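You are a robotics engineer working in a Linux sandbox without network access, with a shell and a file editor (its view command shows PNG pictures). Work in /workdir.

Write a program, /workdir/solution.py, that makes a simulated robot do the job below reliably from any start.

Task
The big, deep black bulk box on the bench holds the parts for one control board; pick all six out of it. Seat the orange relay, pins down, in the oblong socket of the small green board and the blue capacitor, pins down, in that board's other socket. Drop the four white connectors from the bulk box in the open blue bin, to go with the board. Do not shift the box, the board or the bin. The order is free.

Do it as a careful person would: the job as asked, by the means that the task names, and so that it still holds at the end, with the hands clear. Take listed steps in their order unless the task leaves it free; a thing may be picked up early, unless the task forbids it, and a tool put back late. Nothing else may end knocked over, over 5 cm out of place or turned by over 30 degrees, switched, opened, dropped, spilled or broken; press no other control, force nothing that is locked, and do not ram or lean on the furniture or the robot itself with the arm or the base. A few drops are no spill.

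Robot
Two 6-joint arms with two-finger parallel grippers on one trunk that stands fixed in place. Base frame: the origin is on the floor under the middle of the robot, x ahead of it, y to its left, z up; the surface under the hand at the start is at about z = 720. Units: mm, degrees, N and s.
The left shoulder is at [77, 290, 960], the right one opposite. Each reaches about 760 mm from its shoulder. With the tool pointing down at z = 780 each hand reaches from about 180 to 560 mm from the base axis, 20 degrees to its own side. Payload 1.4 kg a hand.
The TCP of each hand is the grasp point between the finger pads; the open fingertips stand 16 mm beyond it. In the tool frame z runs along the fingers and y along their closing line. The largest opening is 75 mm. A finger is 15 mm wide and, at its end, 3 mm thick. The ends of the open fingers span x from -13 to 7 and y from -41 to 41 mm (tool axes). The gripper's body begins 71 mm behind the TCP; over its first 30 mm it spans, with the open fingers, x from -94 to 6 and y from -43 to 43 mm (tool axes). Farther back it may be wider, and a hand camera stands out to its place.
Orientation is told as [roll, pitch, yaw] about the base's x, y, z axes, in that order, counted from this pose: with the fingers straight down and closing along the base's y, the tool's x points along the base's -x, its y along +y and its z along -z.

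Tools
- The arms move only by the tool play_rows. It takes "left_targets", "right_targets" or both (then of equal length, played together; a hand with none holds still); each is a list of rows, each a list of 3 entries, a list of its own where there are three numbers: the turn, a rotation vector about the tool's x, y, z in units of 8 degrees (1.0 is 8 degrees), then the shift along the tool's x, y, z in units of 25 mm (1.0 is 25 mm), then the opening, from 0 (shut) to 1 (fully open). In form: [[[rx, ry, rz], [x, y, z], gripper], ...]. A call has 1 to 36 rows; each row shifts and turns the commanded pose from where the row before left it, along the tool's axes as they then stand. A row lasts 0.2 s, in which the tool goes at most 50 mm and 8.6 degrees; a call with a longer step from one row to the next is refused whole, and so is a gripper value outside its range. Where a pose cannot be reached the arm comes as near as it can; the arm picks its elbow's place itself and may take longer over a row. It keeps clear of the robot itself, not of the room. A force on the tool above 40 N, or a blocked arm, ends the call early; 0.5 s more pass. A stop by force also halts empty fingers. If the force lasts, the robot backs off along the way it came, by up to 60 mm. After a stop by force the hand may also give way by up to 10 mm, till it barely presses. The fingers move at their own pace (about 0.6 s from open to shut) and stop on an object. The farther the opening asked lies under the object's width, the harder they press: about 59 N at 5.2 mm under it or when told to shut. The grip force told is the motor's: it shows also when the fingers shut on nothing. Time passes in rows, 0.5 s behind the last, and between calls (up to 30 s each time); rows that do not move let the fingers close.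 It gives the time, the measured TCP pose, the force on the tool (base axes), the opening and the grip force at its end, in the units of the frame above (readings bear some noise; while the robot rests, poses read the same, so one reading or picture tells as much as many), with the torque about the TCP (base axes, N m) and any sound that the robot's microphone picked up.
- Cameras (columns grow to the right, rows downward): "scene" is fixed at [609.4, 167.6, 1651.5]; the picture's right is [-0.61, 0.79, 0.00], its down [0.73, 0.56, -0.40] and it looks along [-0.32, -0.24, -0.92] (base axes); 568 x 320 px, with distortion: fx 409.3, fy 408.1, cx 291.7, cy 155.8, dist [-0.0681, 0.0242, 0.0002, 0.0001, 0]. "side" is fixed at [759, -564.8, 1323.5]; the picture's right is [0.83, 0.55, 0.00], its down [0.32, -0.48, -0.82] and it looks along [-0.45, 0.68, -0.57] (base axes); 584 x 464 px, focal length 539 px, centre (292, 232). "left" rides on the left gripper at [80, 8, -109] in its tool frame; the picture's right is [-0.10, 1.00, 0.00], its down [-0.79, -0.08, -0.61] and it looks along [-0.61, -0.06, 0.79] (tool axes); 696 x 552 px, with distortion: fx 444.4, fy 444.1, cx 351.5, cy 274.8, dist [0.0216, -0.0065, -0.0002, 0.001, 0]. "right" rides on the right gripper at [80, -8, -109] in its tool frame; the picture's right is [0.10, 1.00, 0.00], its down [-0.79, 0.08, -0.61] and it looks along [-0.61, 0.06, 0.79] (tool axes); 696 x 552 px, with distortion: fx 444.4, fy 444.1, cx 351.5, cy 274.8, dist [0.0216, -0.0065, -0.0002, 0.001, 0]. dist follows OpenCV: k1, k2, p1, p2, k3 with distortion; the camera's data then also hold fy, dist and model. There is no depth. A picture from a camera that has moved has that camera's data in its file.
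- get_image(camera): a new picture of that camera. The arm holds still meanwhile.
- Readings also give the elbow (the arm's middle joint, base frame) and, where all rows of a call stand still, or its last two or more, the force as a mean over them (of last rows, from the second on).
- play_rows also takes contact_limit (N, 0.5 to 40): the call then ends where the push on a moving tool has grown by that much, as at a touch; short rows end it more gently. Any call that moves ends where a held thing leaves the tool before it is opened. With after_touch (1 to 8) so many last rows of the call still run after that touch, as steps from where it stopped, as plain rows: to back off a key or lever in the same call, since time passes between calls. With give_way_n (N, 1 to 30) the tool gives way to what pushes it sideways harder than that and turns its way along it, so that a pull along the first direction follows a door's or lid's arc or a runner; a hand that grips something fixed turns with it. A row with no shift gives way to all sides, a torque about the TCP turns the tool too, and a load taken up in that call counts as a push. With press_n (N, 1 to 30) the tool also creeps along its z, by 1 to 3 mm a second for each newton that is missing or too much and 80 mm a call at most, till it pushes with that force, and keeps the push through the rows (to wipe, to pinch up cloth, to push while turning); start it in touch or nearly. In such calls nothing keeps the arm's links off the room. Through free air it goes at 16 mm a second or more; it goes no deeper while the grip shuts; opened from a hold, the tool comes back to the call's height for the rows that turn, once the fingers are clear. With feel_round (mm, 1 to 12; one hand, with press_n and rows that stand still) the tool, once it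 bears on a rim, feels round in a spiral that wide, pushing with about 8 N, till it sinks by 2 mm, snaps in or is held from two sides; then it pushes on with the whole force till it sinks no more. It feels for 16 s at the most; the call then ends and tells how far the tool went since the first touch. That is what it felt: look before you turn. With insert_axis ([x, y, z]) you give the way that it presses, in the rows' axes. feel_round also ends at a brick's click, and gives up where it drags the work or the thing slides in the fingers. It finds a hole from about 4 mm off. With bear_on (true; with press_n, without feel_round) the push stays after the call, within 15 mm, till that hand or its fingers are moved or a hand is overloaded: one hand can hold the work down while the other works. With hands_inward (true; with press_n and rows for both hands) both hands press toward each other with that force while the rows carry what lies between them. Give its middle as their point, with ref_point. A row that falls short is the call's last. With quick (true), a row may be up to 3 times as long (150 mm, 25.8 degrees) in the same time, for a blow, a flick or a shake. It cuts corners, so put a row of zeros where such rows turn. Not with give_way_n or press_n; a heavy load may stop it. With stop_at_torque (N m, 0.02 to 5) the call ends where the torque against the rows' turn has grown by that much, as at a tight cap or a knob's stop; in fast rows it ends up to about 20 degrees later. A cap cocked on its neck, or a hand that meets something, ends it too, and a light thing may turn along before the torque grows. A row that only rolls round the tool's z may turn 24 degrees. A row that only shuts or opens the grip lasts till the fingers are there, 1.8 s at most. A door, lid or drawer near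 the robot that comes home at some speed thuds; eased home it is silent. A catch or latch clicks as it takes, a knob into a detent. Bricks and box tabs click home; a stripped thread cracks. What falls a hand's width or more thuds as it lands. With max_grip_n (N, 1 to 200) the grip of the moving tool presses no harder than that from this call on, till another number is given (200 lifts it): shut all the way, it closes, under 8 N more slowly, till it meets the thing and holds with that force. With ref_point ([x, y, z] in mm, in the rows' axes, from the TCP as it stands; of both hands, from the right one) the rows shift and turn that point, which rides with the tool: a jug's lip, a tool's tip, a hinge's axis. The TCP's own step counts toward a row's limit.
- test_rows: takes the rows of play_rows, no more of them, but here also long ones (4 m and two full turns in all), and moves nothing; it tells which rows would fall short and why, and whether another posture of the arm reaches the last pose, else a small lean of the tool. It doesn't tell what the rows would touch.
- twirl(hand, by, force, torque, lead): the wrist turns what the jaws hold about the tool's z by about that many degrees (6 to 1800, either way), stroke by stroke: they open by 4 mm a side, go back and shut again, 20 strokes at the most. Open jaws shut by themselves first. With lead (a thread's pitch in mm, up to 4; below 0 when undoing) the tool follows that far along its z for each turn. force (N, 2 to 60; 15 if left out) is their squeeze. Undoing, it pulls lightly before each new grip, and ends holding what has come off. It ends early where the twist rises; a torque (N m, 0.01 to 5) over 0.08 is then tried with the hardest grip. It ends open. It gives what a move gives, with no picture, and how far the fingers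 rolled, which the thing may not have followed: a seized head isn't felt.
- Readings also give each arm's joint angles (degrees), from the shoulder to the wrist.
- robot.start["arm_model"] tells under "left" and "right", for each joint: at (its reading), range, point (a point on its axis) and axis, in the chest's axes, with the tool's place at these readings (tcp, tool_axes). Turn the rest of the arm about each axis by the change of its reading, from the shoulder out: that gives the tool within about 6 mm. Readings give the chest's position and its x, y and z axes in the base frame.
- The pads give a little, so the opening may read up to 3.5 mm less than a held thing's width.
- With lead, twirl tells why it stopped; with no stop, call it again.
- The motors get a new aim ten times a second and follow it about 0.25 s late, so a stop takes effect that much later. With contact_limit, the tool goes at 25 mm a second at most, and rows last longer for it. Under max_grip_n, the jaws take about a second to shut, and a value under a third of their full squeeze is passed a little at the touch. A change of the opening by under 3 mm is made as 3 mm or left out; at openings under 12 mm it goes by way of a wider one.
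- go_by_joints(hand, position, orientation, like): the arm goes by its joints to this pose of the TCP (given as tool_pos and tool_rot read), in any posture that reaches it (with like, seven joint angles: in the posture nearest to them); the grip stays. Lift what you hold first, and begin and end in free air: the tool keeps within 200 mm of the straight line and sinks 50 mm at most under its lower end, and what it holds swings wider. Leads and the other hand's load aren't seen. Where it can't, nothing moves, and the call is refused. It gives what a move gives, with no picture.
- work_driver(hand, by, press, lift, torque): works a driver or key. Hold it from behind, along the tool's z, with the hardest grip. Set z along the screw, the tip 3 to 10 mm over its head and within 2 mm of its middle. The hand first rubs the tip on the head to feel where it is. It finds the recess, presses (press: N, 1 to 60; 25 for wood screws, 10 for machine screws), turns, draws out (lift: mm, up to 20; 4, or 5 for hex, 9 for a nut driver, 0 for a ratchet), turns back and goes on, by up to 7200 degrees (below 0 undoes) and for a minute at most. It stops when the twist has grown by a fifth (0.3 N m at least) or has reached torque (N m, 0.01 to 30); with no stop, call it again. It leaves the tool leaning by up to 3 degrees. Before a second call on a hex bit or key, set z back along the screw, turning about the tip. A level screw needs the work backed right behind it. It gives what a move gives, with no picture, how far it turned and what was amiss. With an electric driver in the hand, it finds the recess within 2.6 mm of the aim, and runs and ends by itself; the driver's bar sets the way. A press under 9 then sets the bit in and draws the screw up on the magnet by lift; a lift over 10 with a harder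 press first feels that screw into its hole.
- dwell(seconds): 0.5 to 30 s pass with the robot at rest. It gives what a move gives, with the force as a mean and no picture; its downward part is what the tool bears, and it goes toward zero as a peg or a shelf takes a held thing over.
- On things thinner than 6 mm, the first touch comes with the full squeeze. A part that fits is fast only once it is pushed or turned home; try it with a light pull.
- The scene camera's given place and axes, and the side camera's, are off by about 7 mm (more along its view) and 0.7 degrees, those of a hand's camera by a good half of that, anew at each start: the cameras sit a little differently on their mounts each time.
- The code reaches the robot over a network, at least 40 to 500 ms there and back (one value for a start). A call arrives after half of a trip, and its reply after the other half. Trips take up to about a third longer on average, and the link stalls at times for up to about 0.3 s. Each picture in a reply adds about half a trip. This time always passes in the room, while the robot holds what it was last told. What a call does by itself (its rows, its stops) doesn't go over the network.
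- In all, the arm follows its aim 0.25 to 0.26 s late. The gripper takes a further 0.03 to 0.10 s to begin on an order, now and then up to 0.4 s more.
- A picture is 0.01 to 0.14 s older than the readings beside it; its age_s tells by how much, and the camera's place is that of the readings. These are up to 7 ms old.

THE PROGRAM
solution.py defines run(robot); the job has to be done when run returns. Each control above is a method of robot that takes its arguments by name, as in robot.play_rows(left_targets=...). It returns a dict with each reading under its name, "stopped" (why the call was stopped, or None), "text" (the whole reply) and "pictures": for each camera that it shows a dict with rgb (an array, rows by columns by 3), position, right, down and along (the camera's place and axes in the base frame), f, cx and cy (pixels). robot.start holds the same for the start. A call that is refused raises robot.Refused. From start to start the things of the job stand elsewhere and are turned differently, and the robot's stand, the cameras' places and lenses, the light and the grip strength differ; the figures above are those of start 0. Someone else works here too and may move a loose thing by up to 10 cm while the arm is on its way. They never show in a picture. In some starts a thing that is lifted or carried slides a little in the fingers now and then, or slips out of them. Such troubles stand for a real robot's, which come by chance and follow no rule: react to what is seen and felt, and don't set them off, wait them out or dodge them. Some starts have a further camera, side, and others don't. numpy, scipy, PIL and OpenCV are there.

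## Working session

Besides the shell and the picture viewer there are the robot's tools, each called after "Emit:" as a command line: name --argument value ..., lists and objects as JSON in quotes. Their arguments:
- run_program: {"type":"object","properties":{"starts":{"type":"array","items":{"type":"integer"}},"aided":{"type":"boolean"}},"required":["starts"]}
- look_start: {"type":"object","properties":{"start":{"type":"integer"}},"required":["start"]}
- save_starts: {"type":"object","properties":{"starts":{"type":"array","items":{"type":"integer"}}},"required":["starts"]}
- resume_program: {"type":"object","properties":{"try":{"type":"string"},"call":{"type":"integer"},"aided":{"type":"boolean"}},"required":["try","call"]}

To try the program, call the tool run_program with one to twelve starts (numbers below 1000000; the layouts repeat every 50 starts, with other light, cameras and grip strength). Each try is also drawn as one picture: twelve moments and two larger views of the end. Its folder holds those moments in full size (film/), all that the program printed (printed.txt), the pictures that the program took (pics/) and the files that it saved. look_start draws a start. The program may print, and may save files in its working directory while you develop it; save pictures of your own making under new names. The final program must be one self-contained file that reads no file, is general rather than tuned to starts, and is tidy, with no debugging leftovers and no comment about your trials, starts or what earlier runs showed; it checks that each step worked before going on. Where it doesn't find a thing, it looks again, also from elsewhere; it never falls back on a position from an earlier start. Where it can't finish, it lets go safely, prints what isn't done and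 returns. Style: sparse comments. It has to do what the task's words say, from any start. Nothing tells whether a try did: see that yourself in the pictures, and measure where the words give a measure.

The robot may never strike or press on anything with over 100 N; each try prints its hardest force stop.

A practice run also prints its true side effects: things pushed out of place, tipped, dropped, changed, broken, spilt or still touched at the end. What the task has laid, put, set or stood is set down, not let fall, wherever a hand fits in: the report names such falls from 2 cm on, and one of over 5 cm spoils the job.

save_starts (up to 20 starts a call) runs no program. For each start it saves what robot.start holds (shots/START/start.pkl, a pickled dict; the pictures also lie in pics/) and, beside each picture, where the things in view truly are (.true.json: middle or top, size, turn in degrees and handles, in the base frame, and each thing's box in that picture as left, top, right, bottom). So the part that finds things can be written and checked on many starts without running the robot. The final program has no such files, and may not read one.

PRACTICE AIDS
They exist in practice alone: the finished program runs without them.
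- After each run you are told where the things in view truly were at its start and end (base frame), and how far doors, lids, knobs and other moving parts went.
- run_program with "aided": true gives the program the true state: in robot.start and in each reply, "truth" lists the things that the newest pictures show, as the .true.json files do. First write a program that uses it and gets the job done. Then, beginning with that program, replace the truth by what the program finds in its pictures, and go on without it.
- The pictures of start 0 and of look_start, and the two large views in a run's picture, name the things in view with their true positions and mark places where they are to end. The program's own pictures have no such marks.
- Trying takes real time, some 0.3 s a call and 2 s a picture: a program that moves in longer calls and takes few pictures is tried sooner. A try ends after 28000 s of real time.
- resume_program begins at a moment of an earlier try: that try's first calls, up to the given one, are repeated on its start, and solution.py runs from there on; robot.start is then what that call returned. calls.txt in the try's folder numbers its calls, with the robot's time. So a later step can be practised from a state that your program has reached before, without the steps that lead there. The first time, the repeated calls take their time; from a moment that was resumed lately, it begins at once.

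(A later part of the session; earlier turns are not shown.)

```bash
cd /workdir/dev; ls; cat src/1_geo.py src/2_kinds.py src/6_arm.py src/7_plan.py src/9_job.py
```

```text
an.py
ba.pkl
ba.py
bc.py
be.py
build.sh
bx.py
bxv.py
cb.py
common.py
cov.py
crop.py
crop2.py
crop3.py
crop4.py
cv.py
cz.py
cz2.py
cz3.py
dbg.py
e.py
ed.py
em.py
en.py
fg.py
fr.py
geo.py
gm.py
gr.py
gs.py
gt.py
hs.py
inj.py
ins.py
lg.sh
mf.sh
old
pc.py
pl.py
pv.py
rb.py
rec.py
res.py
rm.py
rp.py
slip.py
sol.py
src
src_012
src_019
src_020
src_021
src_023
src_025
src_040
t1.py
t10.py
t11.py
t12.py
t13.py
t14.py
t15.py
t16.py
t17.py
t18.py
t2.py
t3.py
t4.py
t5.py
t6.py
t7.py
t8.py
t9.py
tc.py
tg.py
trk.py
v.py
vis0.py
vm.py
wall.py
wb.py
x1.py
x2.py
x3.py
"""Seat the relay and the capacitor on the control board and put the connectors in the bin.

The hand cameras fit outline models of the things. A filter uses these fits to learn how each arm's
readings err, so that every grasp and insertion is steered by what the camera sees. Units: mm, degrees.
"""
import contextlib
import functools
import itertools

import cv2
import numpy as np
from scipy import ndimage
from scipy.spatial.transform import Rotation

X, Y, Z = np.eye(3)
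norm, inv = np.linalg.norm, np.linalg.inv


def turn(vector):
    """Rotation matrix of a rotation vector in degrees."""
    return cv2.Rodrigues(np.radians(np.asarray(vector, float)))[0]


def turn_of(R):
    return Rotation.from_matrix(R[:3, :3]).as_rotvec(degrees=True)


def pose(p=(0, 0, 0), R=np.eye(3)):
    T = np.eye(4)
    T[:3, :3], T[:3, 3] = R, p
    return T


def raised(T, height):
    return pose(Z * height) @ T


def turned(vector, about):
    return pose(about, turn(vector)) @ pose(-about)


def nudge(v):
    return pose(v[:3], turn(v[3:]))


def nudge_of(T):
    return np.r_[T[:3, 3], turn_of(T)]


def apply(T, points):
    return np.asarray(points, float) @ T[:3, :3].T + T[:3, 3]


def wrap(angle, period=360):
    return (angle + period / 2) % period - period / 2


def angle_about(axis, a, b):
    return np.degrees(np.arctan2(np.linalg.det([axis, a, b]), a @ b - (a @ axis) * (b @ axis)))


def block(size, low, high, at=(0, 0), bevel=0.0):
    a, b = size[0] / 2, size[1] / 2
    return np.array([[at[0] + i * x, at[1] + j * y, z] for z in {low, high}
                     for x, y in {(a - bevel, b), (a, b - bevel)} for i in (-1, 1) for j in (-1, 1)])


def drum(radius, low, high, at=(0, 0), sides=24):
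    angles = (np.arange(sides) + 0.5) * 2 * np.pi / sides
    return np.array([[at[0] + radius * np.cos(a), at[1] + radius * np.sin(a), z] for z in {low, high} for a in angles])


def solid(size, low, high, at=(0, 0)):
    """A cuboid as its middle and its half sizes."""
    return np.array([[*at, (low + high) / 2], [size[0] / 2, size[1] / 2, (high - low) / 2]])


def tub(size, height, taper):
    return np.r_[block(size, height - 5, height, bevel=4), block(np.subtract(size, taper), 0, 0, bevel=4)]


def walls(size, thick):
    a, b, height = size
    return [s for side in (-0.5, 0.5) for s in (solid((thick, b), 0, height, (side * (a - thick), 0)),
                                                solid((a, thick), 0, height, (0, side * (b - thick))))]


class Kind:
    """A thing's model, with its origin under its middle.

    shapes: convex corner sets, each with weights for the fall of red, green, blue and any colour across its outline.
    base: the corners of the black face that bears the pins.
    """

    def __init__(self, name, size, shapes, solids=None, base=None, corners=None):
        self.name, self.size, self.shapes, self.base = name, np.array(size, float), shapes, base
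        self.small = solids is None
        self.solids = [solid(size, 0, size[2])] if self.small else solids
        self.middle = Z * size[2] / 2
        self.corners = block(size, 0, size[2]) if corners is None else corners


DARK, LIGHT, GREEN, CREASE = (0, -1, 0, 0), (0, 1, 0, 0), (0, 1, -1, 0), (0, 0, 0, 0.3)
WHITE, METAL, ORANGE, BLUE = (1, 0, -0.7, 0.1), (1, 0, -1, 0), (0.8, -0.2, -0.6, 0.05), (-0.4, -0.5, 1, 0.2)
RIM, BOARD_TOP, FLOOR = 6, 8, 4
ROCKING = 3  # a board with a foot over the bench's edge tilts under load
RELAY_SOCKET, CAPACITOR_SOCKET = (-35, 12), (25, 12)

RELAY = Kind("relay", (29, 15, 24), [(block((29.1, 15.1), 4.1, 23.9, bevel=0.9), ORANGE),
                                     (block((28.8, 14.95), 24, 24), CREASE)], base=block((29, 15), 4.1, 4.1))
CAPACITOR = Kind("capacitor", (18, 18, 28), [(np.r_[drum(9.06, 4.2, 27.3), drum(8.2, 3.4, 28)], BLUE),
                                             (drum(7, 28.25, 28.25), METAL)],
                 base=drum(8.2, 3.4, 3.4), corners=drum(9, 0, 28))
CONNECTOR = Kind("connector", (18, 14, 16), [(block((18, 14), 3, 14.5, bevel=0.4), WHITE),
                                             (block((18.4, 14.4), 14.8, 14.8), CREASE)])
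BOX = Kind("box", (240, 280, 85), [(block((241, 281), 84, 84, bevel=4), LIGHT)], walls((244, 284, 85), 8))
BIN = Kind("bin", (210, 150, 50), [(tub((213, 153), 48.5, 12), LIGHT)], walls((212, 152, 50), 8))
BOARD = Kind("board", (130, 90, BOARD_TOP),
             [(block((130.4, 90.6), 7.7, 7.7), GREEN),
              (block((36.95, 23.1), 7.7, BOARD_TOP + RIM, RELAY_SOCKET), DARK),
              (drum(13.42, 7.7, BOARD_TOP + RIM, CAPACITOR_SOCKET, 12), DARK),
              (block((13.7, 11.4), 7.7, 10.3, (19.8, -22)), DARK),
              (block((7.6, 25.3), 7.7, 10.8, (56.8, 0)), DARK)],
             [solid((130, 90), 0, BOARD_TOP), solid((38, 24), 0, BOARD_TOP + RIM, RELAY_SOCKET),
              solid((26, 26), 0, BOARD_TOP + RIM, CAPACITOR_SOCKET)])
SOCKETS = {RELAY: pose((*RELAY_SOCKET, BOARD_TOP)), CAPACITOR: pose((*CAPACITOR_SOCKET, BOARD_TOP))}

TRUNK = solid((200, 900), 0, 905, (30, 0))

# The gripper in tool axes; a finger's y counts from its pad.
OPEN, EMPTY, TIP, PINCH = 75.0, 6.0, 16.0, np.array([-1.0, 0, 10])
GAP, CARRY = 17, 140  # opening beyond a part's width; height of the tool over the bench on its way
DOWN = np.diag([-1.0, 1, -1])
FINGER_EDGES = ([(6, 12.7, -25), (6, 7.7, -12.5), (6, 3.1, 13.9)],
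                [(5, 0, TIP), (-4.7, 0, TIP), (-20, 0, -0.9), (-39.7, 1.5, -22.8)])
FINGER_SECTIONS = np.array([(TIP, -5, 6, 3), (-12.5, -31, 6, 8), (-27, -48, 6, 14), (-55, -48, 6, 25)])  # z, x from, to, y


class Setback(Exception):
    """A step did not work out."""


class Missing(Setback):
    """A search from all viewpoints was in vain."""


class Arm:
    """Moves one arm along paths of joint readings, making up for the joints' friction and droop."""

    FRICTION = np.array([0.25, 0.75, 0.65, 0.5, 0.35, 0.28])
    REST = np.array([-10.0, 13, 94, 73, 90, 0])

    def __init__(self, robot, side):
        self.robot, self.side, start = robot, side, robot.start
        self.chain = Chain(start["arm_model"][side], np.array(start["chest position"], float))
        self.read(start)
        self.goal, self.aim, self.opening = self.q, self.chain.forward(self.q), OPEN
        self.lead, self.droop = np.zeros(6), np.zeros(6)

    def read(self, reply):
        position, angles, self.width = (reply[f"{self.side}_{key}"] for key in ("tool_pos", "tool_rot", "gripper_width"))
        self.q = self.chain.inverse(pose(position, Rotation.from_euler("xyz", angles, degrees=True).as_matrix() @ DOWN))

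    def rows_through(self, aims):
        """The rows that take the commanded pose through these poses."""
        for aim in aims:
            parts = 2
            while parts > 1:
                step = nudge_of(inv(self.aim) @ aim)
                parts = np.ceil(max(norm(step[:3]) / 48, norm(step[3:]) / 8.2, 1))
                self.aim = self.aim @ nudge(step / parts)
                yield [(step[3:] / parts / 8).tolist(), (step[:3] / parts / 25).tolist(), self.opening / OPEN]

    def play(self, path, learn=0.7, **options):
        """Follow the path; learn is the share of the last stop's error that is taken as droop on the way."""
        aims, correction = [], learn * (self.goal - self.q) / len(path)
        for q in path:
            self.lead = np.clip(self.lead + 5 * (q - self.goal), -self.FRICTION, self.FRICTION)
            self.goal, self.droop = q, self.droop + correction
            aims.append(self.chain.forward(q + self.droop + self.lead))
        rows, before = self.rows_through(aims + aims[-1:]), self.aim
        while batch := list(itertools.islice(rows, 36)):
            try:
                reply = self.robot.play_rows(**{f"{self.side}_targets": batch}, **options)
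            except self.robot.Refused as refusal:
                self.halt(before, refusal)
            self.read(reply)
            if reply["stopped"]:
                self.halt(self.chain.forward(self.q), reply["stopped"])
            before = self.aim

    def halt(self, aim, reason):
        self.goal, self.aim, self.lead, self.droop = self.q, aim, np.zeros(6), np.zeros(6)
        raise Setback(reason)

    def grip(self, opening, force=200):
        self.opening = float(min(opening, OPEN))
        self.play([self.goal] * 3, learn=0, max_grip_n=force)


def eased(count):
    return (1 - np.cos(np.linspace(0, np.pi, int(count) + 1)[1:, None])) / 2


@functools.lru_cache
def gripper_points(opening):
    """Points along the gripper's edges, and the room to keep around each."""
    finger = [[(x, y + opening / 2, z) for x, y in ((a, 0), (a, thick), (b, thick), (b, 0))]
              for z, a, b, thick in [*FINGER_SECTIONS[:2], (-21, -41, 6, 12), (-27, -87, 6, 15), (-55, -87, 6, 26)]]
    body = [[(-94, -y, z), (-94, y, z), (6, y, z), (6, -y, z)] for z, y in ((-71, 45), (-100, 60), (-190, 45))]
    camera = [[(x, -y, -122 - z), (x, y, -122 - z), (x, y, z - 122), (x, -y, z - 122)]
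              for x, y, z in ((6, 15, 8), (76, 15, 8), (76, 28, 20), (116, 28, 20))]
    lines = []
    for rings in (np.array(finger), np.array(finger) * [1, -1, 1], np.array(body), np.array(camera)):
        pairs = np.concatenate([np.stack([rings, np.roll(rings, 1, axis=1)], 2), np.stack([rings[1:], rings[:-1]], 2)])
        lines += [np.linspace(a, b, int(norm(a - b) / (6 + norm(a + b) / 20)) + 2) for a, b in pairs.reshape(-1, 2, 3)]
    points = np.unique(np.concatenate(lines).round(1), axis=0)
    return points, np.minimum(1 + 0.08 * norm(points - PINCH, axis=1), 8)


def tip_height(tool, opening=14):
    return apply(tool, block((12, opening + 6), TIP, TIP))[:, 2].min()


def grasps(kind, T, gaps):
    """The ways to pinch a resting part: a cost, the tool's pose, the part's width between the pads, and the opening."""
    if kind is not CAPACITOR:
        sides = [(T[:3, i], kind.size[i]) for i in (0, 1) if abs(T[2, i]) < 0.7]
    elif abs(T[2, 2]) < 0.7:
        sides = [(np.cross(Z, T[:3, 2]), kind.size[0])]
    else:
        sides = [(turn(Z * yaw) @ X, kind.size[0]) for yaw in range(0, 180, 15)]
    skews = {CONNECTOR: (0, -18, 18, -36, 36), RELAY: (0, -15, 15), CAPACITOR: (0,)}[kind]
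    corners = apply(T, kind.corners)
    floor = corners[:, 2].min()
    depth = max(corners[:, 2].max() - 12.5, floor + 4)
    for (across, size), flip, skew in itertools.product(sides, (0, 180), skews):
        heading = turn(Z * (angle_about(Z, Y, across) + flip + skew))
        width = round(np.ptp(corners @ heading @ Y)) if skew else size
        cocking = 1 / 3 if kind is CONNECTOR else width / 18  # a rolled or skewed hand may hold a part awry
        for lean, roll in itertools.product((0, 8, 16, 24, 34, 42, -10, -22), range(-24, 25, 6)):
            tool = pose(apply(T, kind.middle), heading @ turn(X * roll)) @ pose(3 * Z, turn(-Y * lean) @ DOWN) @ pose(-PINCH)
            for gap in gaps:
                lift = max(depth - tip_height(tool), floor + 1.5 - tip_height(tool, width + gap))
                yield (abs(roll) + 1.5 * abs(skew)) * cocking + (GAP - gap) / 2, raised(tool, lift), width, width + gap


def squared(kind, hold):
    """A part's pose in tool axes once the fingers have drawn it to their middle and square to their pads."""
    across = hold[1, :3] * (1, 1, 0) if kind is CAPACITOR else hold[1, :3].round()
    hold = turned(np.degrees(np.cross(hold[:3, :3] @ across / norm(across), Y)), PINCH) @ hold
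    return pose(-Y * apply(hold, kind.middle)) @ hold


class Planner:
    """Weighs tool poses by reach, room and sight. The tool goes to and from each straight from above."""

    def __init__(self, scene, but=None, care=1.0):
        self.scene, self.care = scene, care
        solids = [solid((2000, 2000), 0, scene.bench), TRUNK]
        if scene.board.T is not None:  # furniture may stand beyond the board's end of the bench
            edge = apply(scene.board.T, BOARD.corners)[:, 1].min() - 30
            solids.append(solid((2000, 400), 0, scene.bench + 85, (0, min(edge, -280) - 200)))
        if scene.bin.T is not None:  # tall things may stand at the back of the bench
            solids.append(solid((400, 2000), 0, scene.bench + 160, (scene.bin.middle[0] + 240, 0)))
        self.into, self.half = map(np.array, zip(*[(pose(-middle), half) for middle, half in solids], *scene.blocks(but)))

    def room(self, points):
        local = points @ self.into[:, :3, :3].transpose(0, 2, 1) + self.into[:, None, :3, 3]
        return norm((abs(local) - self.half[:, None]).clip(0), axis=2).min(axis=0)

    def strain(self, tool, bend=37):
        """A cost that grows towards the joints' limits and a stretched elbow."""
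        q = self.scene.joints(tool, 1)
        spare = np.r_[q - self.scene.chain.range[:, 0] - 4, self.scene.chain.range[:, 1] - q - 4, q[2] - bend]
        return np.exp(-spare / 5).sum() if spare.min() > 0 else np.inf

    def above(self, tool):
        return raised(tool, max(self.scene.bench + CARRY - tool[2, 3], 0))

    def spare_room(self, tool, opening):
        points, margins = gripper_points(opening)
        return (self.room(apply(tool, points)) - self.care * margins).min()

    def roomiest(self, tool, opening):
        """The tool pose, or one a little aside if that has more room."""
        options = [pose((x, y, 0)) @ tool for x in (0, -10, 10) for y in (0, -10, 10)]
        return max(options, key=lambda option: min(round(self.spare_room(option, opening)), 8))

    def cost(self, tool, opening):
        cost = self.strain(tool) + 10 * (1 + tool[2, 2])
        if cost == np.inf:
            return cost
        room = self.spare_room(tool, opening)
        if room < 0:
            return np.inf
        return cost + np.exp(-room / 3) + self.strain(self.above(tool), 27)

    def hidden(self, tool, point):
        """Whether something stands between the camera and a point, given in tool axes."""
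        ray = np.linspace(self.scene.mount[:3, 3], point, 60)
        return self.room(apply(tool, ray[norm(ray - point, axis=1) > 35])).min() < 5

    def cheapest(self, options, opening, limit=np.inf):
        """The best of the tool poses, each given with a cost of its own, and its whole cost."""
        best = None
        for extra, tool in sorted(options, key=lambda o: o[0] + 10 * o[1][2, 2]):
            if extra + 10 * (1 + tool[2, 2]) >= limit - 0.2:
                break
            cost = extra + self.cost(tool, opening)
            if cost < limit:
                best, limit = tool, cost
        return best, np.inf if best is None else limit

    def transfer(self, part, releases, limit=np.inf):
        """The best grasp of a part, in its own axes, for one of the releases that suit that hold."""
        best, T, costs = None, part.T, []
        for cost, tool, width, opening in grasps(part.kind, T, (GAP, round(5 + 6 * self.care))):
            cost += 2 * sum(norm(nudge_of(inv(tool) @ miss)) < 20 for miss in part.misses)
            cost += self.cost(tool, opening) if cost < limit else 0
            if cost < limit:
                costs.append((cost + 3 * self.hidden(tool, PINCH), tool, width, opening))
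        for cost, tool, width, opening in sorted(costs, key=lambda c: c[0]):
            if cost < limit:
                cost += self.cheapest(releases(squared(part.kind, inv(tool) @ T)), width + GAP, limit - cost)[1]
                if cost < limit:
                    best, limit = (inv(T) @ tool, width, opening), cost
        return best, np.inf if best is None else limit


class Job:
    """The right hand places the parts; either hand first moves those that it cannot take as they rest."""

    UPRIGHT, LYING = (0, -12, 12, -23, 23), (-90, 90, -112, 112, -132, 132)

    def __init__(self, robot):
        self.right, self.left = Hand(robot, "right"), Hand(robot, "left")
        self.active, self.seated, self.binned, self.reasons = self.right, set(), [], {}

    def use(self, hand, kind=None):
        """Give the bench over to this hand, which is to look for a kind of part where the other one last had it."""
        if hand is not self.active:
            self.active.travel(Arm.REST)
            for part in hand.scene.parts:
                if part.kind is kind:
                    part.hint = self.active.last_place
            self.active = hand
        hand.find(hand.scene.box)

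    def fetch(self, kind, destination, releases, care, limit=np.inf):
        """Pick the part of this kind that is easiest to bring to one of the releases, if any is easy enough."""
        hand, best = self.active, None
        hand.find(destination)
        hand.find_part(kind)
        if not all(hand.scene.box.covers(part.middle) for part in hand.scene.loose(kind)):
            hand.find(hand.scene.box, hand.scene.bin)
        hand.find(hand.scene.box, destination)
        for part in hand.scene.loose(kind):
            plan, cost = Planner(hand.scene, part, care).transfer(part, releases, limit)
            if plan:
                best, limit = (part, *plan), cost
        if best:
            for part in (self.left if hand is self.right else self.right).scene.loose(kind):
                part.forget()
            hand.pick(*best)
        return bool(best)

    def stands(self, kind, slants):
        return functools.partial(self.active.stands, kind, self.right.chain.point[0], slants)

    def restage(self, kind, care):
        """Stand a part where the right hand gets at it better, or else lay it where it can be stood up."""
        for hand, slants in ((self.left, self.UPRIGHT), (self.right, self.UPRIGHT),
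                             (self.right, self.LYING), (self.left, self.LYING)):
            self.use(hand, kind)
            if self.fetch(kind, hand.scene.box, self.stands(kind, slants), care, 18 / care ** 5):
                return hand.put_into(hand.scene.box, self.stands(kind, self.UPRIGHT + self.LYING))
        raise Setback(f"no hand gets at the {kind.name}")

    def seat(self, kind, care):
        hand = self.right
        if hand.seated(kind):
            self.seated.add(kind)
        elif self.fetch(kind, hand.scene.board, functools.partial(hand.seats, kind), care, 7 / care ** 2):
            hand.insert()
        else:
            self.restage(kind, care)

    def drop(self, care):
        hand = self.right
        drops = functools.partial(hand.drops, self.binned)
        if self.fetch(CONNECTOR, hand.scene.bin, drops, care, 11 / care ** 2):
            self.binned.append(hand.put_into(hand.scene.bin, drops))
        else:
            self.restage(CONNECTOR, care)

    def recover(self):
        """After a setback: get clear, and put back a part that is still held."""
        hand = self.active
        ways = (lambda: hand.put_into(hand.scene.box, self.stands(hand.held.kind, self.UPRIGHT + self.LYING)),
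                hand.undo_pick, hand.let_go)
        hand.withdraw()
        for put_back in ways:
            if hand.held:
                with contextlib.suppress(Setback):
                    put_back()
                hand.withdraw()

    def to_do(self, kind):
        return 4 - len(self.binned) if kind is CONNECTOR else int(kind not in self.seated)

    def work_on(self, kind):
        attempts = 0
        while self.to_do(kind) and attempts < 9:
            before, care = self.to_do(kind), 0.89 ** attempts
            try:
                self.use(self.right, kind)
                self.drop(care) if kind is CONNECTOR else self.seat(kind, care)
            except Setback as setback:
                self.reasons[kind] = str(setback)
                self.recover()
                if isinstance(setback, Missing) and self.active is self.right:
                    return
            attempts = attempts + 1 if self.to_do(kind) == before else 0

    def order(self):
        """The socket nearer to the box comes first, for a load near the bench's edge may rock the board."""
        scene = self.right.scene
        self.right.find(scene.board)
        return sorted(SOCKETS, key=lambda kind: -(scene.board.T @ SOCKETS[kind])[1, 3])

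    def review(self):
        """Look over the work again, and take back what is seen not to hold."""
        hand, scene = self.right, self.right.scene
        self.use(hand)
        for thing in (scene.box, scene.bin):
            hand.find(thing)
            hand.spot_parts(hand.survey(thing.middle, hand.swing))
        hand.find(scene.bin)
        inside = [t.middle for t in scene.known() if t.kind is CONNECTOR and scene.bin.covers(t.middle)]
        self.binned = max(self.binned, inside, key=len)[:max(4 - len(scene.loose(CONNECTOR)), 0)]
        hand.find(scene.board)
        hand.spot_parts(hand.survey(scene.board.middle))
        for kind in list(self.seated):
            self.seated.remove(kind)
            if hand.seated(kind):
                self.seated.add(kind)

    def work(self):
        kinds = RELAY, CAPACITOR, CONNECTOR
        for _ in range(3):
            with contextlib.suppress(Setback):
                self.use(self.right)
                for kind in self.order():
                    self.work_on(kind)
            self.work_on(CONNECTOR)
            with contextlib.suppress(Setback):
                self.review()
            if not any(map(self.to_do, kinds)):
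                break
        with contextlib.suppress(Setback):
            self.active.travel(Arm.REST)
        for kind in filter(self.to_do, kinds):
            reason = self.reasons.get(kind, "it could not be confirmed")
            print(f"Not done: {self.to_do(kind)} x {kind.name} not in place ({reason}).")


def run(robot):
    Job(robot).work()
```

```bash
cd /workdir/dev; cat src/8_hand.py
```

```text
class Hand(Arm):
    """An arm with its camera: finds, picks and places parts. hold is the held part's pose in tool axes."""

    def __init__(self, robot, side):
        super().__init__(robot, side)
        self.held = self.hold = self.gripped = self.picked_at = self.last_place = None
        self.looked_from, self.swing = self.q, 0
        first = robot.start["pictures"][side]
        self.told_mount, self.cast = inv(self.aim) @ told_pose(first), colour_cast(first)
        with contextlib.suppress(Setback):
            self.play(self.q + eased(10) * (self.REST - self.q))
        self.scene = Scene(self.chain, find_mount([View(p, self.cast) for p in (first, self.picture())], self.told_mount))
        look = self.take_in(first)
        for thing in (self.scene.board, self.scene.box, self.scene.bin):
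            look.find_large(thing)
        self.scene.bin.forget()

    @property
    def tool(self):
        return self.scene.tool(self.q)

    def picture(self):
        return self.robot.get_image(camera=self.side)["pictures"][self.side]

    def look(self):
        look = self.take_in(self.picture())
        self.q = look.q
        return look

    def take_in(self, picture):
        view, q = View(picture, self.cast), self.chain.inverse(told_pose(picture) @ inv(self.told_mount))
        view.mask_gripper(self.scene.mount, self.width)
        travel, self.looked_from, shields = norm(q - self.looked_from), q, []
        if self.held:
            self.check_hold(view, self.scene.tool(q) @ self.scene.mount)
            shields = [(inv(self.hold @ pose(self.held.kind.middle)) @ self.scene.mount, self.held.kind.size / 2 + 0.7)]
        return Look(self.scene, view, q, travel, shields)

    def check_hold(self, view, camera):
        """Notice a part that has left the fingers, and follow one that has slid in them."""
        kind, mount = self.held.kind, self.scene.mount
        if self.width < EMPTY:
            raise Setback(f"the {kind.name} slipped out")
        if kind is CONNECTOR:
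            return
        level = turn(Y * angle_about(Y, self.gripped[:3, 2], Z)) @ self.gripped[:3, :3]
        blocks = [(into @ camera, half) for into, half in self.scene.blocks(grown=3)]
        kept, slid = (Fit(view, kind, inv(mount) @ self.gripped, own_axes(level, sigmas), (reach, 12, 6, 4, 3, 2, 2), blocks)
                      for sigmas, reach in (((1, 0.2, 0.3, 0.3, 0.05, 0.3), 12), ((3, 0.3, 2, 1, 6, 1), 24)))
        if slid.quality > max(kept.quality + 0.2, 0.75):
            self.gripped = self.hold = mount @ slid.T
        elif kept.quality > 0.7:
            self.hold = mount @ kept.T

    def line(self, tool, pace=15, learn=0.7):
        start = self.scene.tool(self.goal)
        step = nudge_of(inv(start) @ tool)
        count = 4 + max(norm(step[:3]) / pace, norm(step[3:]) / 3)
        self.play([self.scene.joints(start @ nudge(s)) for s in step * eased(count)], learn)

    def rise(self):
        tool, planner = self.scene.tool(self.goal), Planner(self.scene)
        if tool[2, 3] < self.scene.bench + CARRY - 8:
            self.line(planner.above(planner.roomiest(raised(tool, 8), round(self.width))))

    def travel(self, q):
        """Go to these joint angles by a way that stays over all things."""
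        self.rise()
        planner = Planner(self.scene)
        path = self.goal + eased(4 + (abs(q - self.goal) / (4, 4, 5, 6, 6, 7)).max()) * (q - self.goal)
        self.play([self.scene.joints(planner.above(self.scene.tool(p))) for p in path])

    def run_up(self, tool, learn=0.5):
        """Come to a pose with each joint's friction taken up the way that it turns in a descent."""
        q, high = self.scene.joints(tool), self.scene.joints(raised(tool, 8))
        back = high - 1.5 * self.FRICTION * np.sign(q - high + 0.1)
        self.play([*(self.goal + eased(2) * (back - self.goal)), back, *np.linspace(back, q, 5)[1:]], learn)

    def heading(self, point):
        return turn(Z * angle_about(Z, X, point - self.chain.point[0]))

    def look_from(self, tool):
        if tool is not None:
            self.rise()
            self.opening = self.opening if self.held else OPEN
            self.travel(self.scene.joints(tool))
        return self.look()

    def survey(self, point, swing=0, farthest=360):
        """Look at a point from high up, turned by swing about the upright through it."""
        planner, options, heading = Planner(self.scene), [], self.heading(point) @ turn(Z * swing)
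        for lean, distance in itertools.product(range(-20, 50, 5), range(farthest, 270, -40)):
            sight = self.scene.mount[:3, 3] + distance * turn(-24 * Y) @ Z
            tool = planner.above(pose(point, heading @ turn(-Y * lean) @ DOWN) @ pose(-sight))
            over_trunk = max(TRUNK[:, 0].sum() + 20 - (tool @ self.scene.mount)[0, 3], 0)
            options.append(((farthest - distance + over_trunk) / 35 + 5 * planner.hidden(tool, sight), tool))
        return self.look_from(planner.cheapest(options, OPEN)[0])

    def sweep(self, box):
        """Yield looks into the box: first at its middle, then at the parts of its floor that have shown least."""
        look = self.survey(apply(box, Z * FLOOR), self.swing)
        yield look
        planner, blocks = Planner(self.scene), self.scene.blocks()
        spots = apply(box, [(x, y, 10) for x in range(-108, 109, 12) for y in range(-126, 127, 12)])
        places = apply(box, list(itertools.product(range(-90, 111, 50), range(-120, 121, 60), (CARRY + 15, CARRY + 70))))
        tools = [pose(place, self.heading(place) @ turn(-Y * lean) @ turn(Z * spin) @ DOWN)
                 for place, lean, spin in itertools.product(places, (-10, 5, 20), range(-105, 106, 35))]
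        tools = [self.tool] + [tool for tool in tools if planner.cost(tool, OPEN) < 3]
        shown = np.array([look.view.sees(apply(inv(camera), spots), [(into @ camera, half) for into, half in blocks])
                          for camera in np.array(tools) @ self.scene.mount])
        best, weights = 0, np.ones(len(spots))
        for _ in range(5):
            weights[shown[best]] /= 30
            best = np.argmax(shown @ weights)
            yield self.look_from(tools[best])

    def search(self, thing):
        """Yield looks for a thing: at any hint of it, into the box, and all over the bench."""
        scene, base = self.scene, np.append(self.chain.point[0, :2], self.scene.bench)
        farthest = 440 if thing.kind is BOX else 360

        def at_hint():
            for swing in (0, 40, -40):
                hint, thing.hint = thing.hint, None
                if hint is not None:
                    yield self.survey(hint, swing, farthest)

        yield from at_hint()
        if thing.kind.small and scene.box.T is not None:
            yield from self.sweep(scene.box.T)
        for reach, angle in ((470, 25), (330, 45), (330, 10), (580, 40), (580, 10)):
            yield self.survey(base + turn(-Z * np.sign(base[1]) * angle) @ X * reach, self.swing, farthest)
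            yield from at_hint()
        self.swing = wrap(self.swing + 40, 120)
        raise Missing(f"no {thing.kind.name} is to be found")

    def find(self, *things):
        """Make sure that these large things are all known."""
        searches = {thing: self.search(thing) for thing in things}
        while thing := next((t for t in things if t.T is None), None):
            next(searches[thing]).find_large(thing)

    def spot_parts(self, look, wanted=None):
        """Find missing parts in their sockets, the box and the bin; failing that, one of the wanted kind anywhere."""
        def missing():
            return [t for t in self.scene.parts if t.kind is kind and t.T is None and t is not self.held]

        for kind in (RELAY, CAPACITOR, CONNECTOR):
            if kind in SOCKETS and missing():
                look.find_seated(*missing())
            if missing():
                look.find_small(missing())
            if kind is wanted and missing() and not self.scene.loose(kind):
                look.find_small(missing()[:1], anywhere=True)

    def find_part(self, kind):
        """Make sure that a part of this kind is known, not counting connectors in the bin."""
        search = self.search(max(self.scene.parts, key=lambda t: (t.kind is kind, t.hint is not None)))
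        while not self.scene.loose(kind):
            self.spot_parts(next(search), kind)
        self.last_place = self.scene.loose(kind)[0].middle

    def pick(self, part, grasp, width, opening):
        planned = part.T
        part.misses.append(planned @ grasp)

        def target(height):
            last, look = part.T, self.look()
            if part.T is None and part.kind is CONNECTOR and not height:  # it hardly shows in the fingers' shadow
                part.T = last
            self.spot_parts(look)
            if part.T is None or norm(nudge_of(inv(planned) @ part.T)) > 25:
                raise Setback(f"the {part.kind.name} is not where it was")
            if Planner(self.scene, part, 0.3).spare_room(part.T @ grasp, opening) < 0:
                raise Setback(f"there is no room by the {part.kind.name}")
            return raised(part.T @ grasp, height)

        self.rise()
        self.opening = 55
        self.travel(self.scene.joints(Planner(self.scene).above(planned @ grasp)))
        entry, self.opening = target(55), opening
        self.line(Planner(self.scene).roomiest(entry, opening))
        self.line(target(22))
        for attempt in range(4):
            hover = target(22)
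            if attempt or norm((hover - self.tool)[:2, 3]) > 1.5:
                self.run_up(hover)
            self.line(part.T @ grasp, 6)
            miss = apply(self.tool, PINCH) - apply(target(0), PINCH)
            if norm(miss[:2]) < 3 and -3 < miss[2] < 2 + attempt / 2:
                return self.close_on(part, width)
            self.line(raised(part.T @ grasp, 22))
        raise Setback(f"the fingers miss the {part.kind.name}")

    def close_on(self, part, width):
        """Meet the part gently and squeeze hard only in the air, lest it be flicked away or levered against the floor."""
        for force in (6, 20):
            with contextlib.suppress(Setback):  # a part that turns square may lose touch for a moment
                self.grip(0, force)
        if not max(part.kind.size.min() - 3, width - 14) < self.width < width + 4:
            part.forget()
            raise Setback(f"the fingers do not hold the {part.kind.name}")
        self.held, self.picked_at = part, self.tool
        self.gripped = self.hold = squared(part.kind, inv(self.tool) @ part.T)
        part.T, part.hint, part.misses = None, None, []
        self.line(raised(self.scene.tool(self.goal), 12), 6)
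        self.grip(0)
        self.look()

    def lose_hold(self):
        self.last_place = self.held.hint = np.append(apply(self.tool, PINCH)[:2], self.scene.bench)
        self.held = None

    def let_go(self, gap=GAP):
        self.lose_hold()
        self.grip(self.width + gap + 2)
        self.line(raised(self.scene.tool(self.goal), 30), 8, 0)
        self.spot_parts(self.look())

    def seats(self, kind, hold):
        socket = self.scene.board.T @ SOCKETS[kind]
        return [(0, socket @ pose(R=turn(Z * yaw)) @ inv(hold)) for yaw in range(0, 360, 180 if kind is RELAY else 20)]

    def seated(self, kind):
        """Whether the part is seen to stand upright in its socket."""
        self.find(self.scene.board)
        self.find_part(kind)
        if self.scene.board.T is None:
            raise Setback("the board is not where it was")
        T = inv(self.scene.board.T @ SOCKETS[kind]) @ self.scene.loose(kind)[0].T
        aligned = kind is CAPACITOR or abs(T[1, 0]) < 0.15
        return aligned and T[2, 2] > 0.99 and norm(apply(T, kind.middle) - kind.middle) < 2.8

    def carry_over(self, thing, releases):
        """Bring the held part over its best release at a thing; gives its pose there in the thing's axes."""
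        for care in (1, 1, 0.7, 0.4):
            self.find(self.scene.box, thing)
            planner, planned = Planner(self.scene, care=care), thing.T
            tool = planner.cheapest(releases(self.hold), round(self.width) + GAP)[0]
            if tool is not None:
                place = inv(planned) @ tool @ self.hold
                self.travel(self.scene.joints(planner.above(tool)))
                self.look()
                if thing.T is not None and norm(nudge_of(inv(planned) @ thing.T)) < 10:
                    return place
        raise Setback(f"there is no way to the {thing.kind.name}")

    def insert(self):
        part, board = self.held, self.scene.board
        seat = self.carry_over(board, functools.partial(self.seats, part.kind))

        def target(height):
            return raised(board.T @ aim @ inv(self.hold), height)

        def misfit():
            self.look()
            if not board.fresh:
                raise Setback("the board is not where it was")
            return nudge_of(inv(board.T @ aim) @ self.tool @ self.hold)

        # The camera is least sure of distances, so later tries vary along its line of sight.
        for offset in (0, -0.6, 0.8, -1.5, 1.8, -2.4):
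            aim = seat @ pose(offset * np.cross(self.hold[1, :3], Z))
            self.line(target(35), 10, 0.7 * (self.tool[2, 3] > target(35)[2, 3]))
            misfit()
            self.line(target(RIM + 12))
            misfit()
            for attempt in range(14):
                self.run_up(target(RIM + 2), 0.7 if attempt == 1 else 0.35)
                allowed = (0.75 if part.kind is RELAY else 0.45) + 0.05 * attempt
                if norm((self.tool - target(0))[:2, 3]) < allowed + 0.3 and norm(misfit()[:2]) < allowed:
                    break
            for height in (1, -2):
                self.line(target(height), 3, 0)
                error = misfit()
                if norm(error[:2]) > (2 if error[2] > RIM / 2 else 4):
                    break
                if error[2] < RIM / 2:
                    return self.let_go()
        raise Setback(f"the {part.kind.name} does not enter its socket")

    def drops(self, taken, hold):
        """Tool poses that hold a connector just over the bin's floor, away from the spots that are taken."""
        scene, base = self.scene, self.chain.point[0]
        spots = apply(scene.bin.T, [(x, y, FLOOR) for x in range(-68, 69, 17) for y in range(-38, 39, 19)])
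        spots = [p for p in spots if all(norm((spot - p)[:2]) > 28 for spot in taken)]
        for spot in sorted(spots, key=lambda p: norm(p - base))[:20:2]:
            heading = self.heading(spot)
            for lean, spin in itertools.product((0, 12, 24, 36, 48), (0, -45, 45, -90, 90)):
                tool = pose(spot, heading @ turn(-Y * lean) @ turn(Z * spin) @ DOWN) @ pose(-apply(hold, CONNECTOR.middle))
                lowest = min(tip_height(tool), apply(tool @ hold, CONNECTOR.corners)[:, 2].min())
                for fall in (4, 14, 30):
                    release = raised(tool, spot[2] + fall - lowest)
                    camera = (release @ scene.mount)[:3, 3]
                    if camera[2] > scene.bench + BOX.size[2] + 30 or not scene.box.covers(camera, 30):
                        yield fall / 6, release

    def stands(self, kind, near, slants, hold):
        """Tool poses that set a part on a free spot of the box's floor, the nearer to a point the better.

        From a small slant the part rocks upright; from a large one it lies down, with room beyond its top end.
        """
        scene = self.scene
        spots = apply(scene.box.T, [(x, y, FLOOR) for x in range(-50, 51, 25) for y in range(-69, 70, 23)])
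        spots = [p for p in spots if all(norm((t.middle - p)[:2]) > 36 for t in scene.known() if t.kind.small)]
        gripper, margins = gripper_points(OPEN / 2)
        for slant in slants:
            rest = pose(R=turn(slant * hold[1, :3])) @ pose(-kind.middle)
            rest = raised(rest, -apply(rest, kind.corners)[:, 2].min())
            if (apply(rest @ inv(hold), gripper)[:, 2] < margins / 2).any():
                continue
            for R, spot in itertools.product([turn(Z * yaw) for yaw in range(0, 360, 20)], spots):
                if abs(slant) < 45 or R @ rest[:3, 2] * (1, 1, 0) @ (scene.box.middle - spot) > 45:
                    cost = abs(slant) / 6 + max(norm((spot - near)[:2]) - 430, 0) / 20
                    yield cost, pose(spot, R) @ rest @ inv(hold)

    def put_into(self, container, releases):
        """Lower the held part into the box or the bin and let it go; gives the spot."""
        place = self.carry_over(container, releases)
        place = container.T @ place
        for height in (25, 0):
            self.line(raised(place @ inv(self.hold), height), 8)
            self.look()
        if norm((self.tool @ self.hold - place)[:3, 3]) > 15:
            raise Setback(f"the hand does not get down into the {container.kind.name}")
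        self.let_go()
        return place[:3, 3]

    def undo_pick(self):
        self.travel(self.scene.joints(Planner(self.scene).above(self.picked_at)))
        self.line(raised(self.picked_at, 2), 8)
        self.let_go(6)

    def withdraw(self):
        """After a setback: open the fingers unless they hold a part, and rise."""
        for _ in range(3):
            if self.held and self.width < EMPTY:
                self.lose_hold()
            with contextlib.suppress(Setback):
                if not self.held and self.opening < 25:
                    self.grip(max(self.width + 10, 25))
                self.rise()
                return self.look()
```

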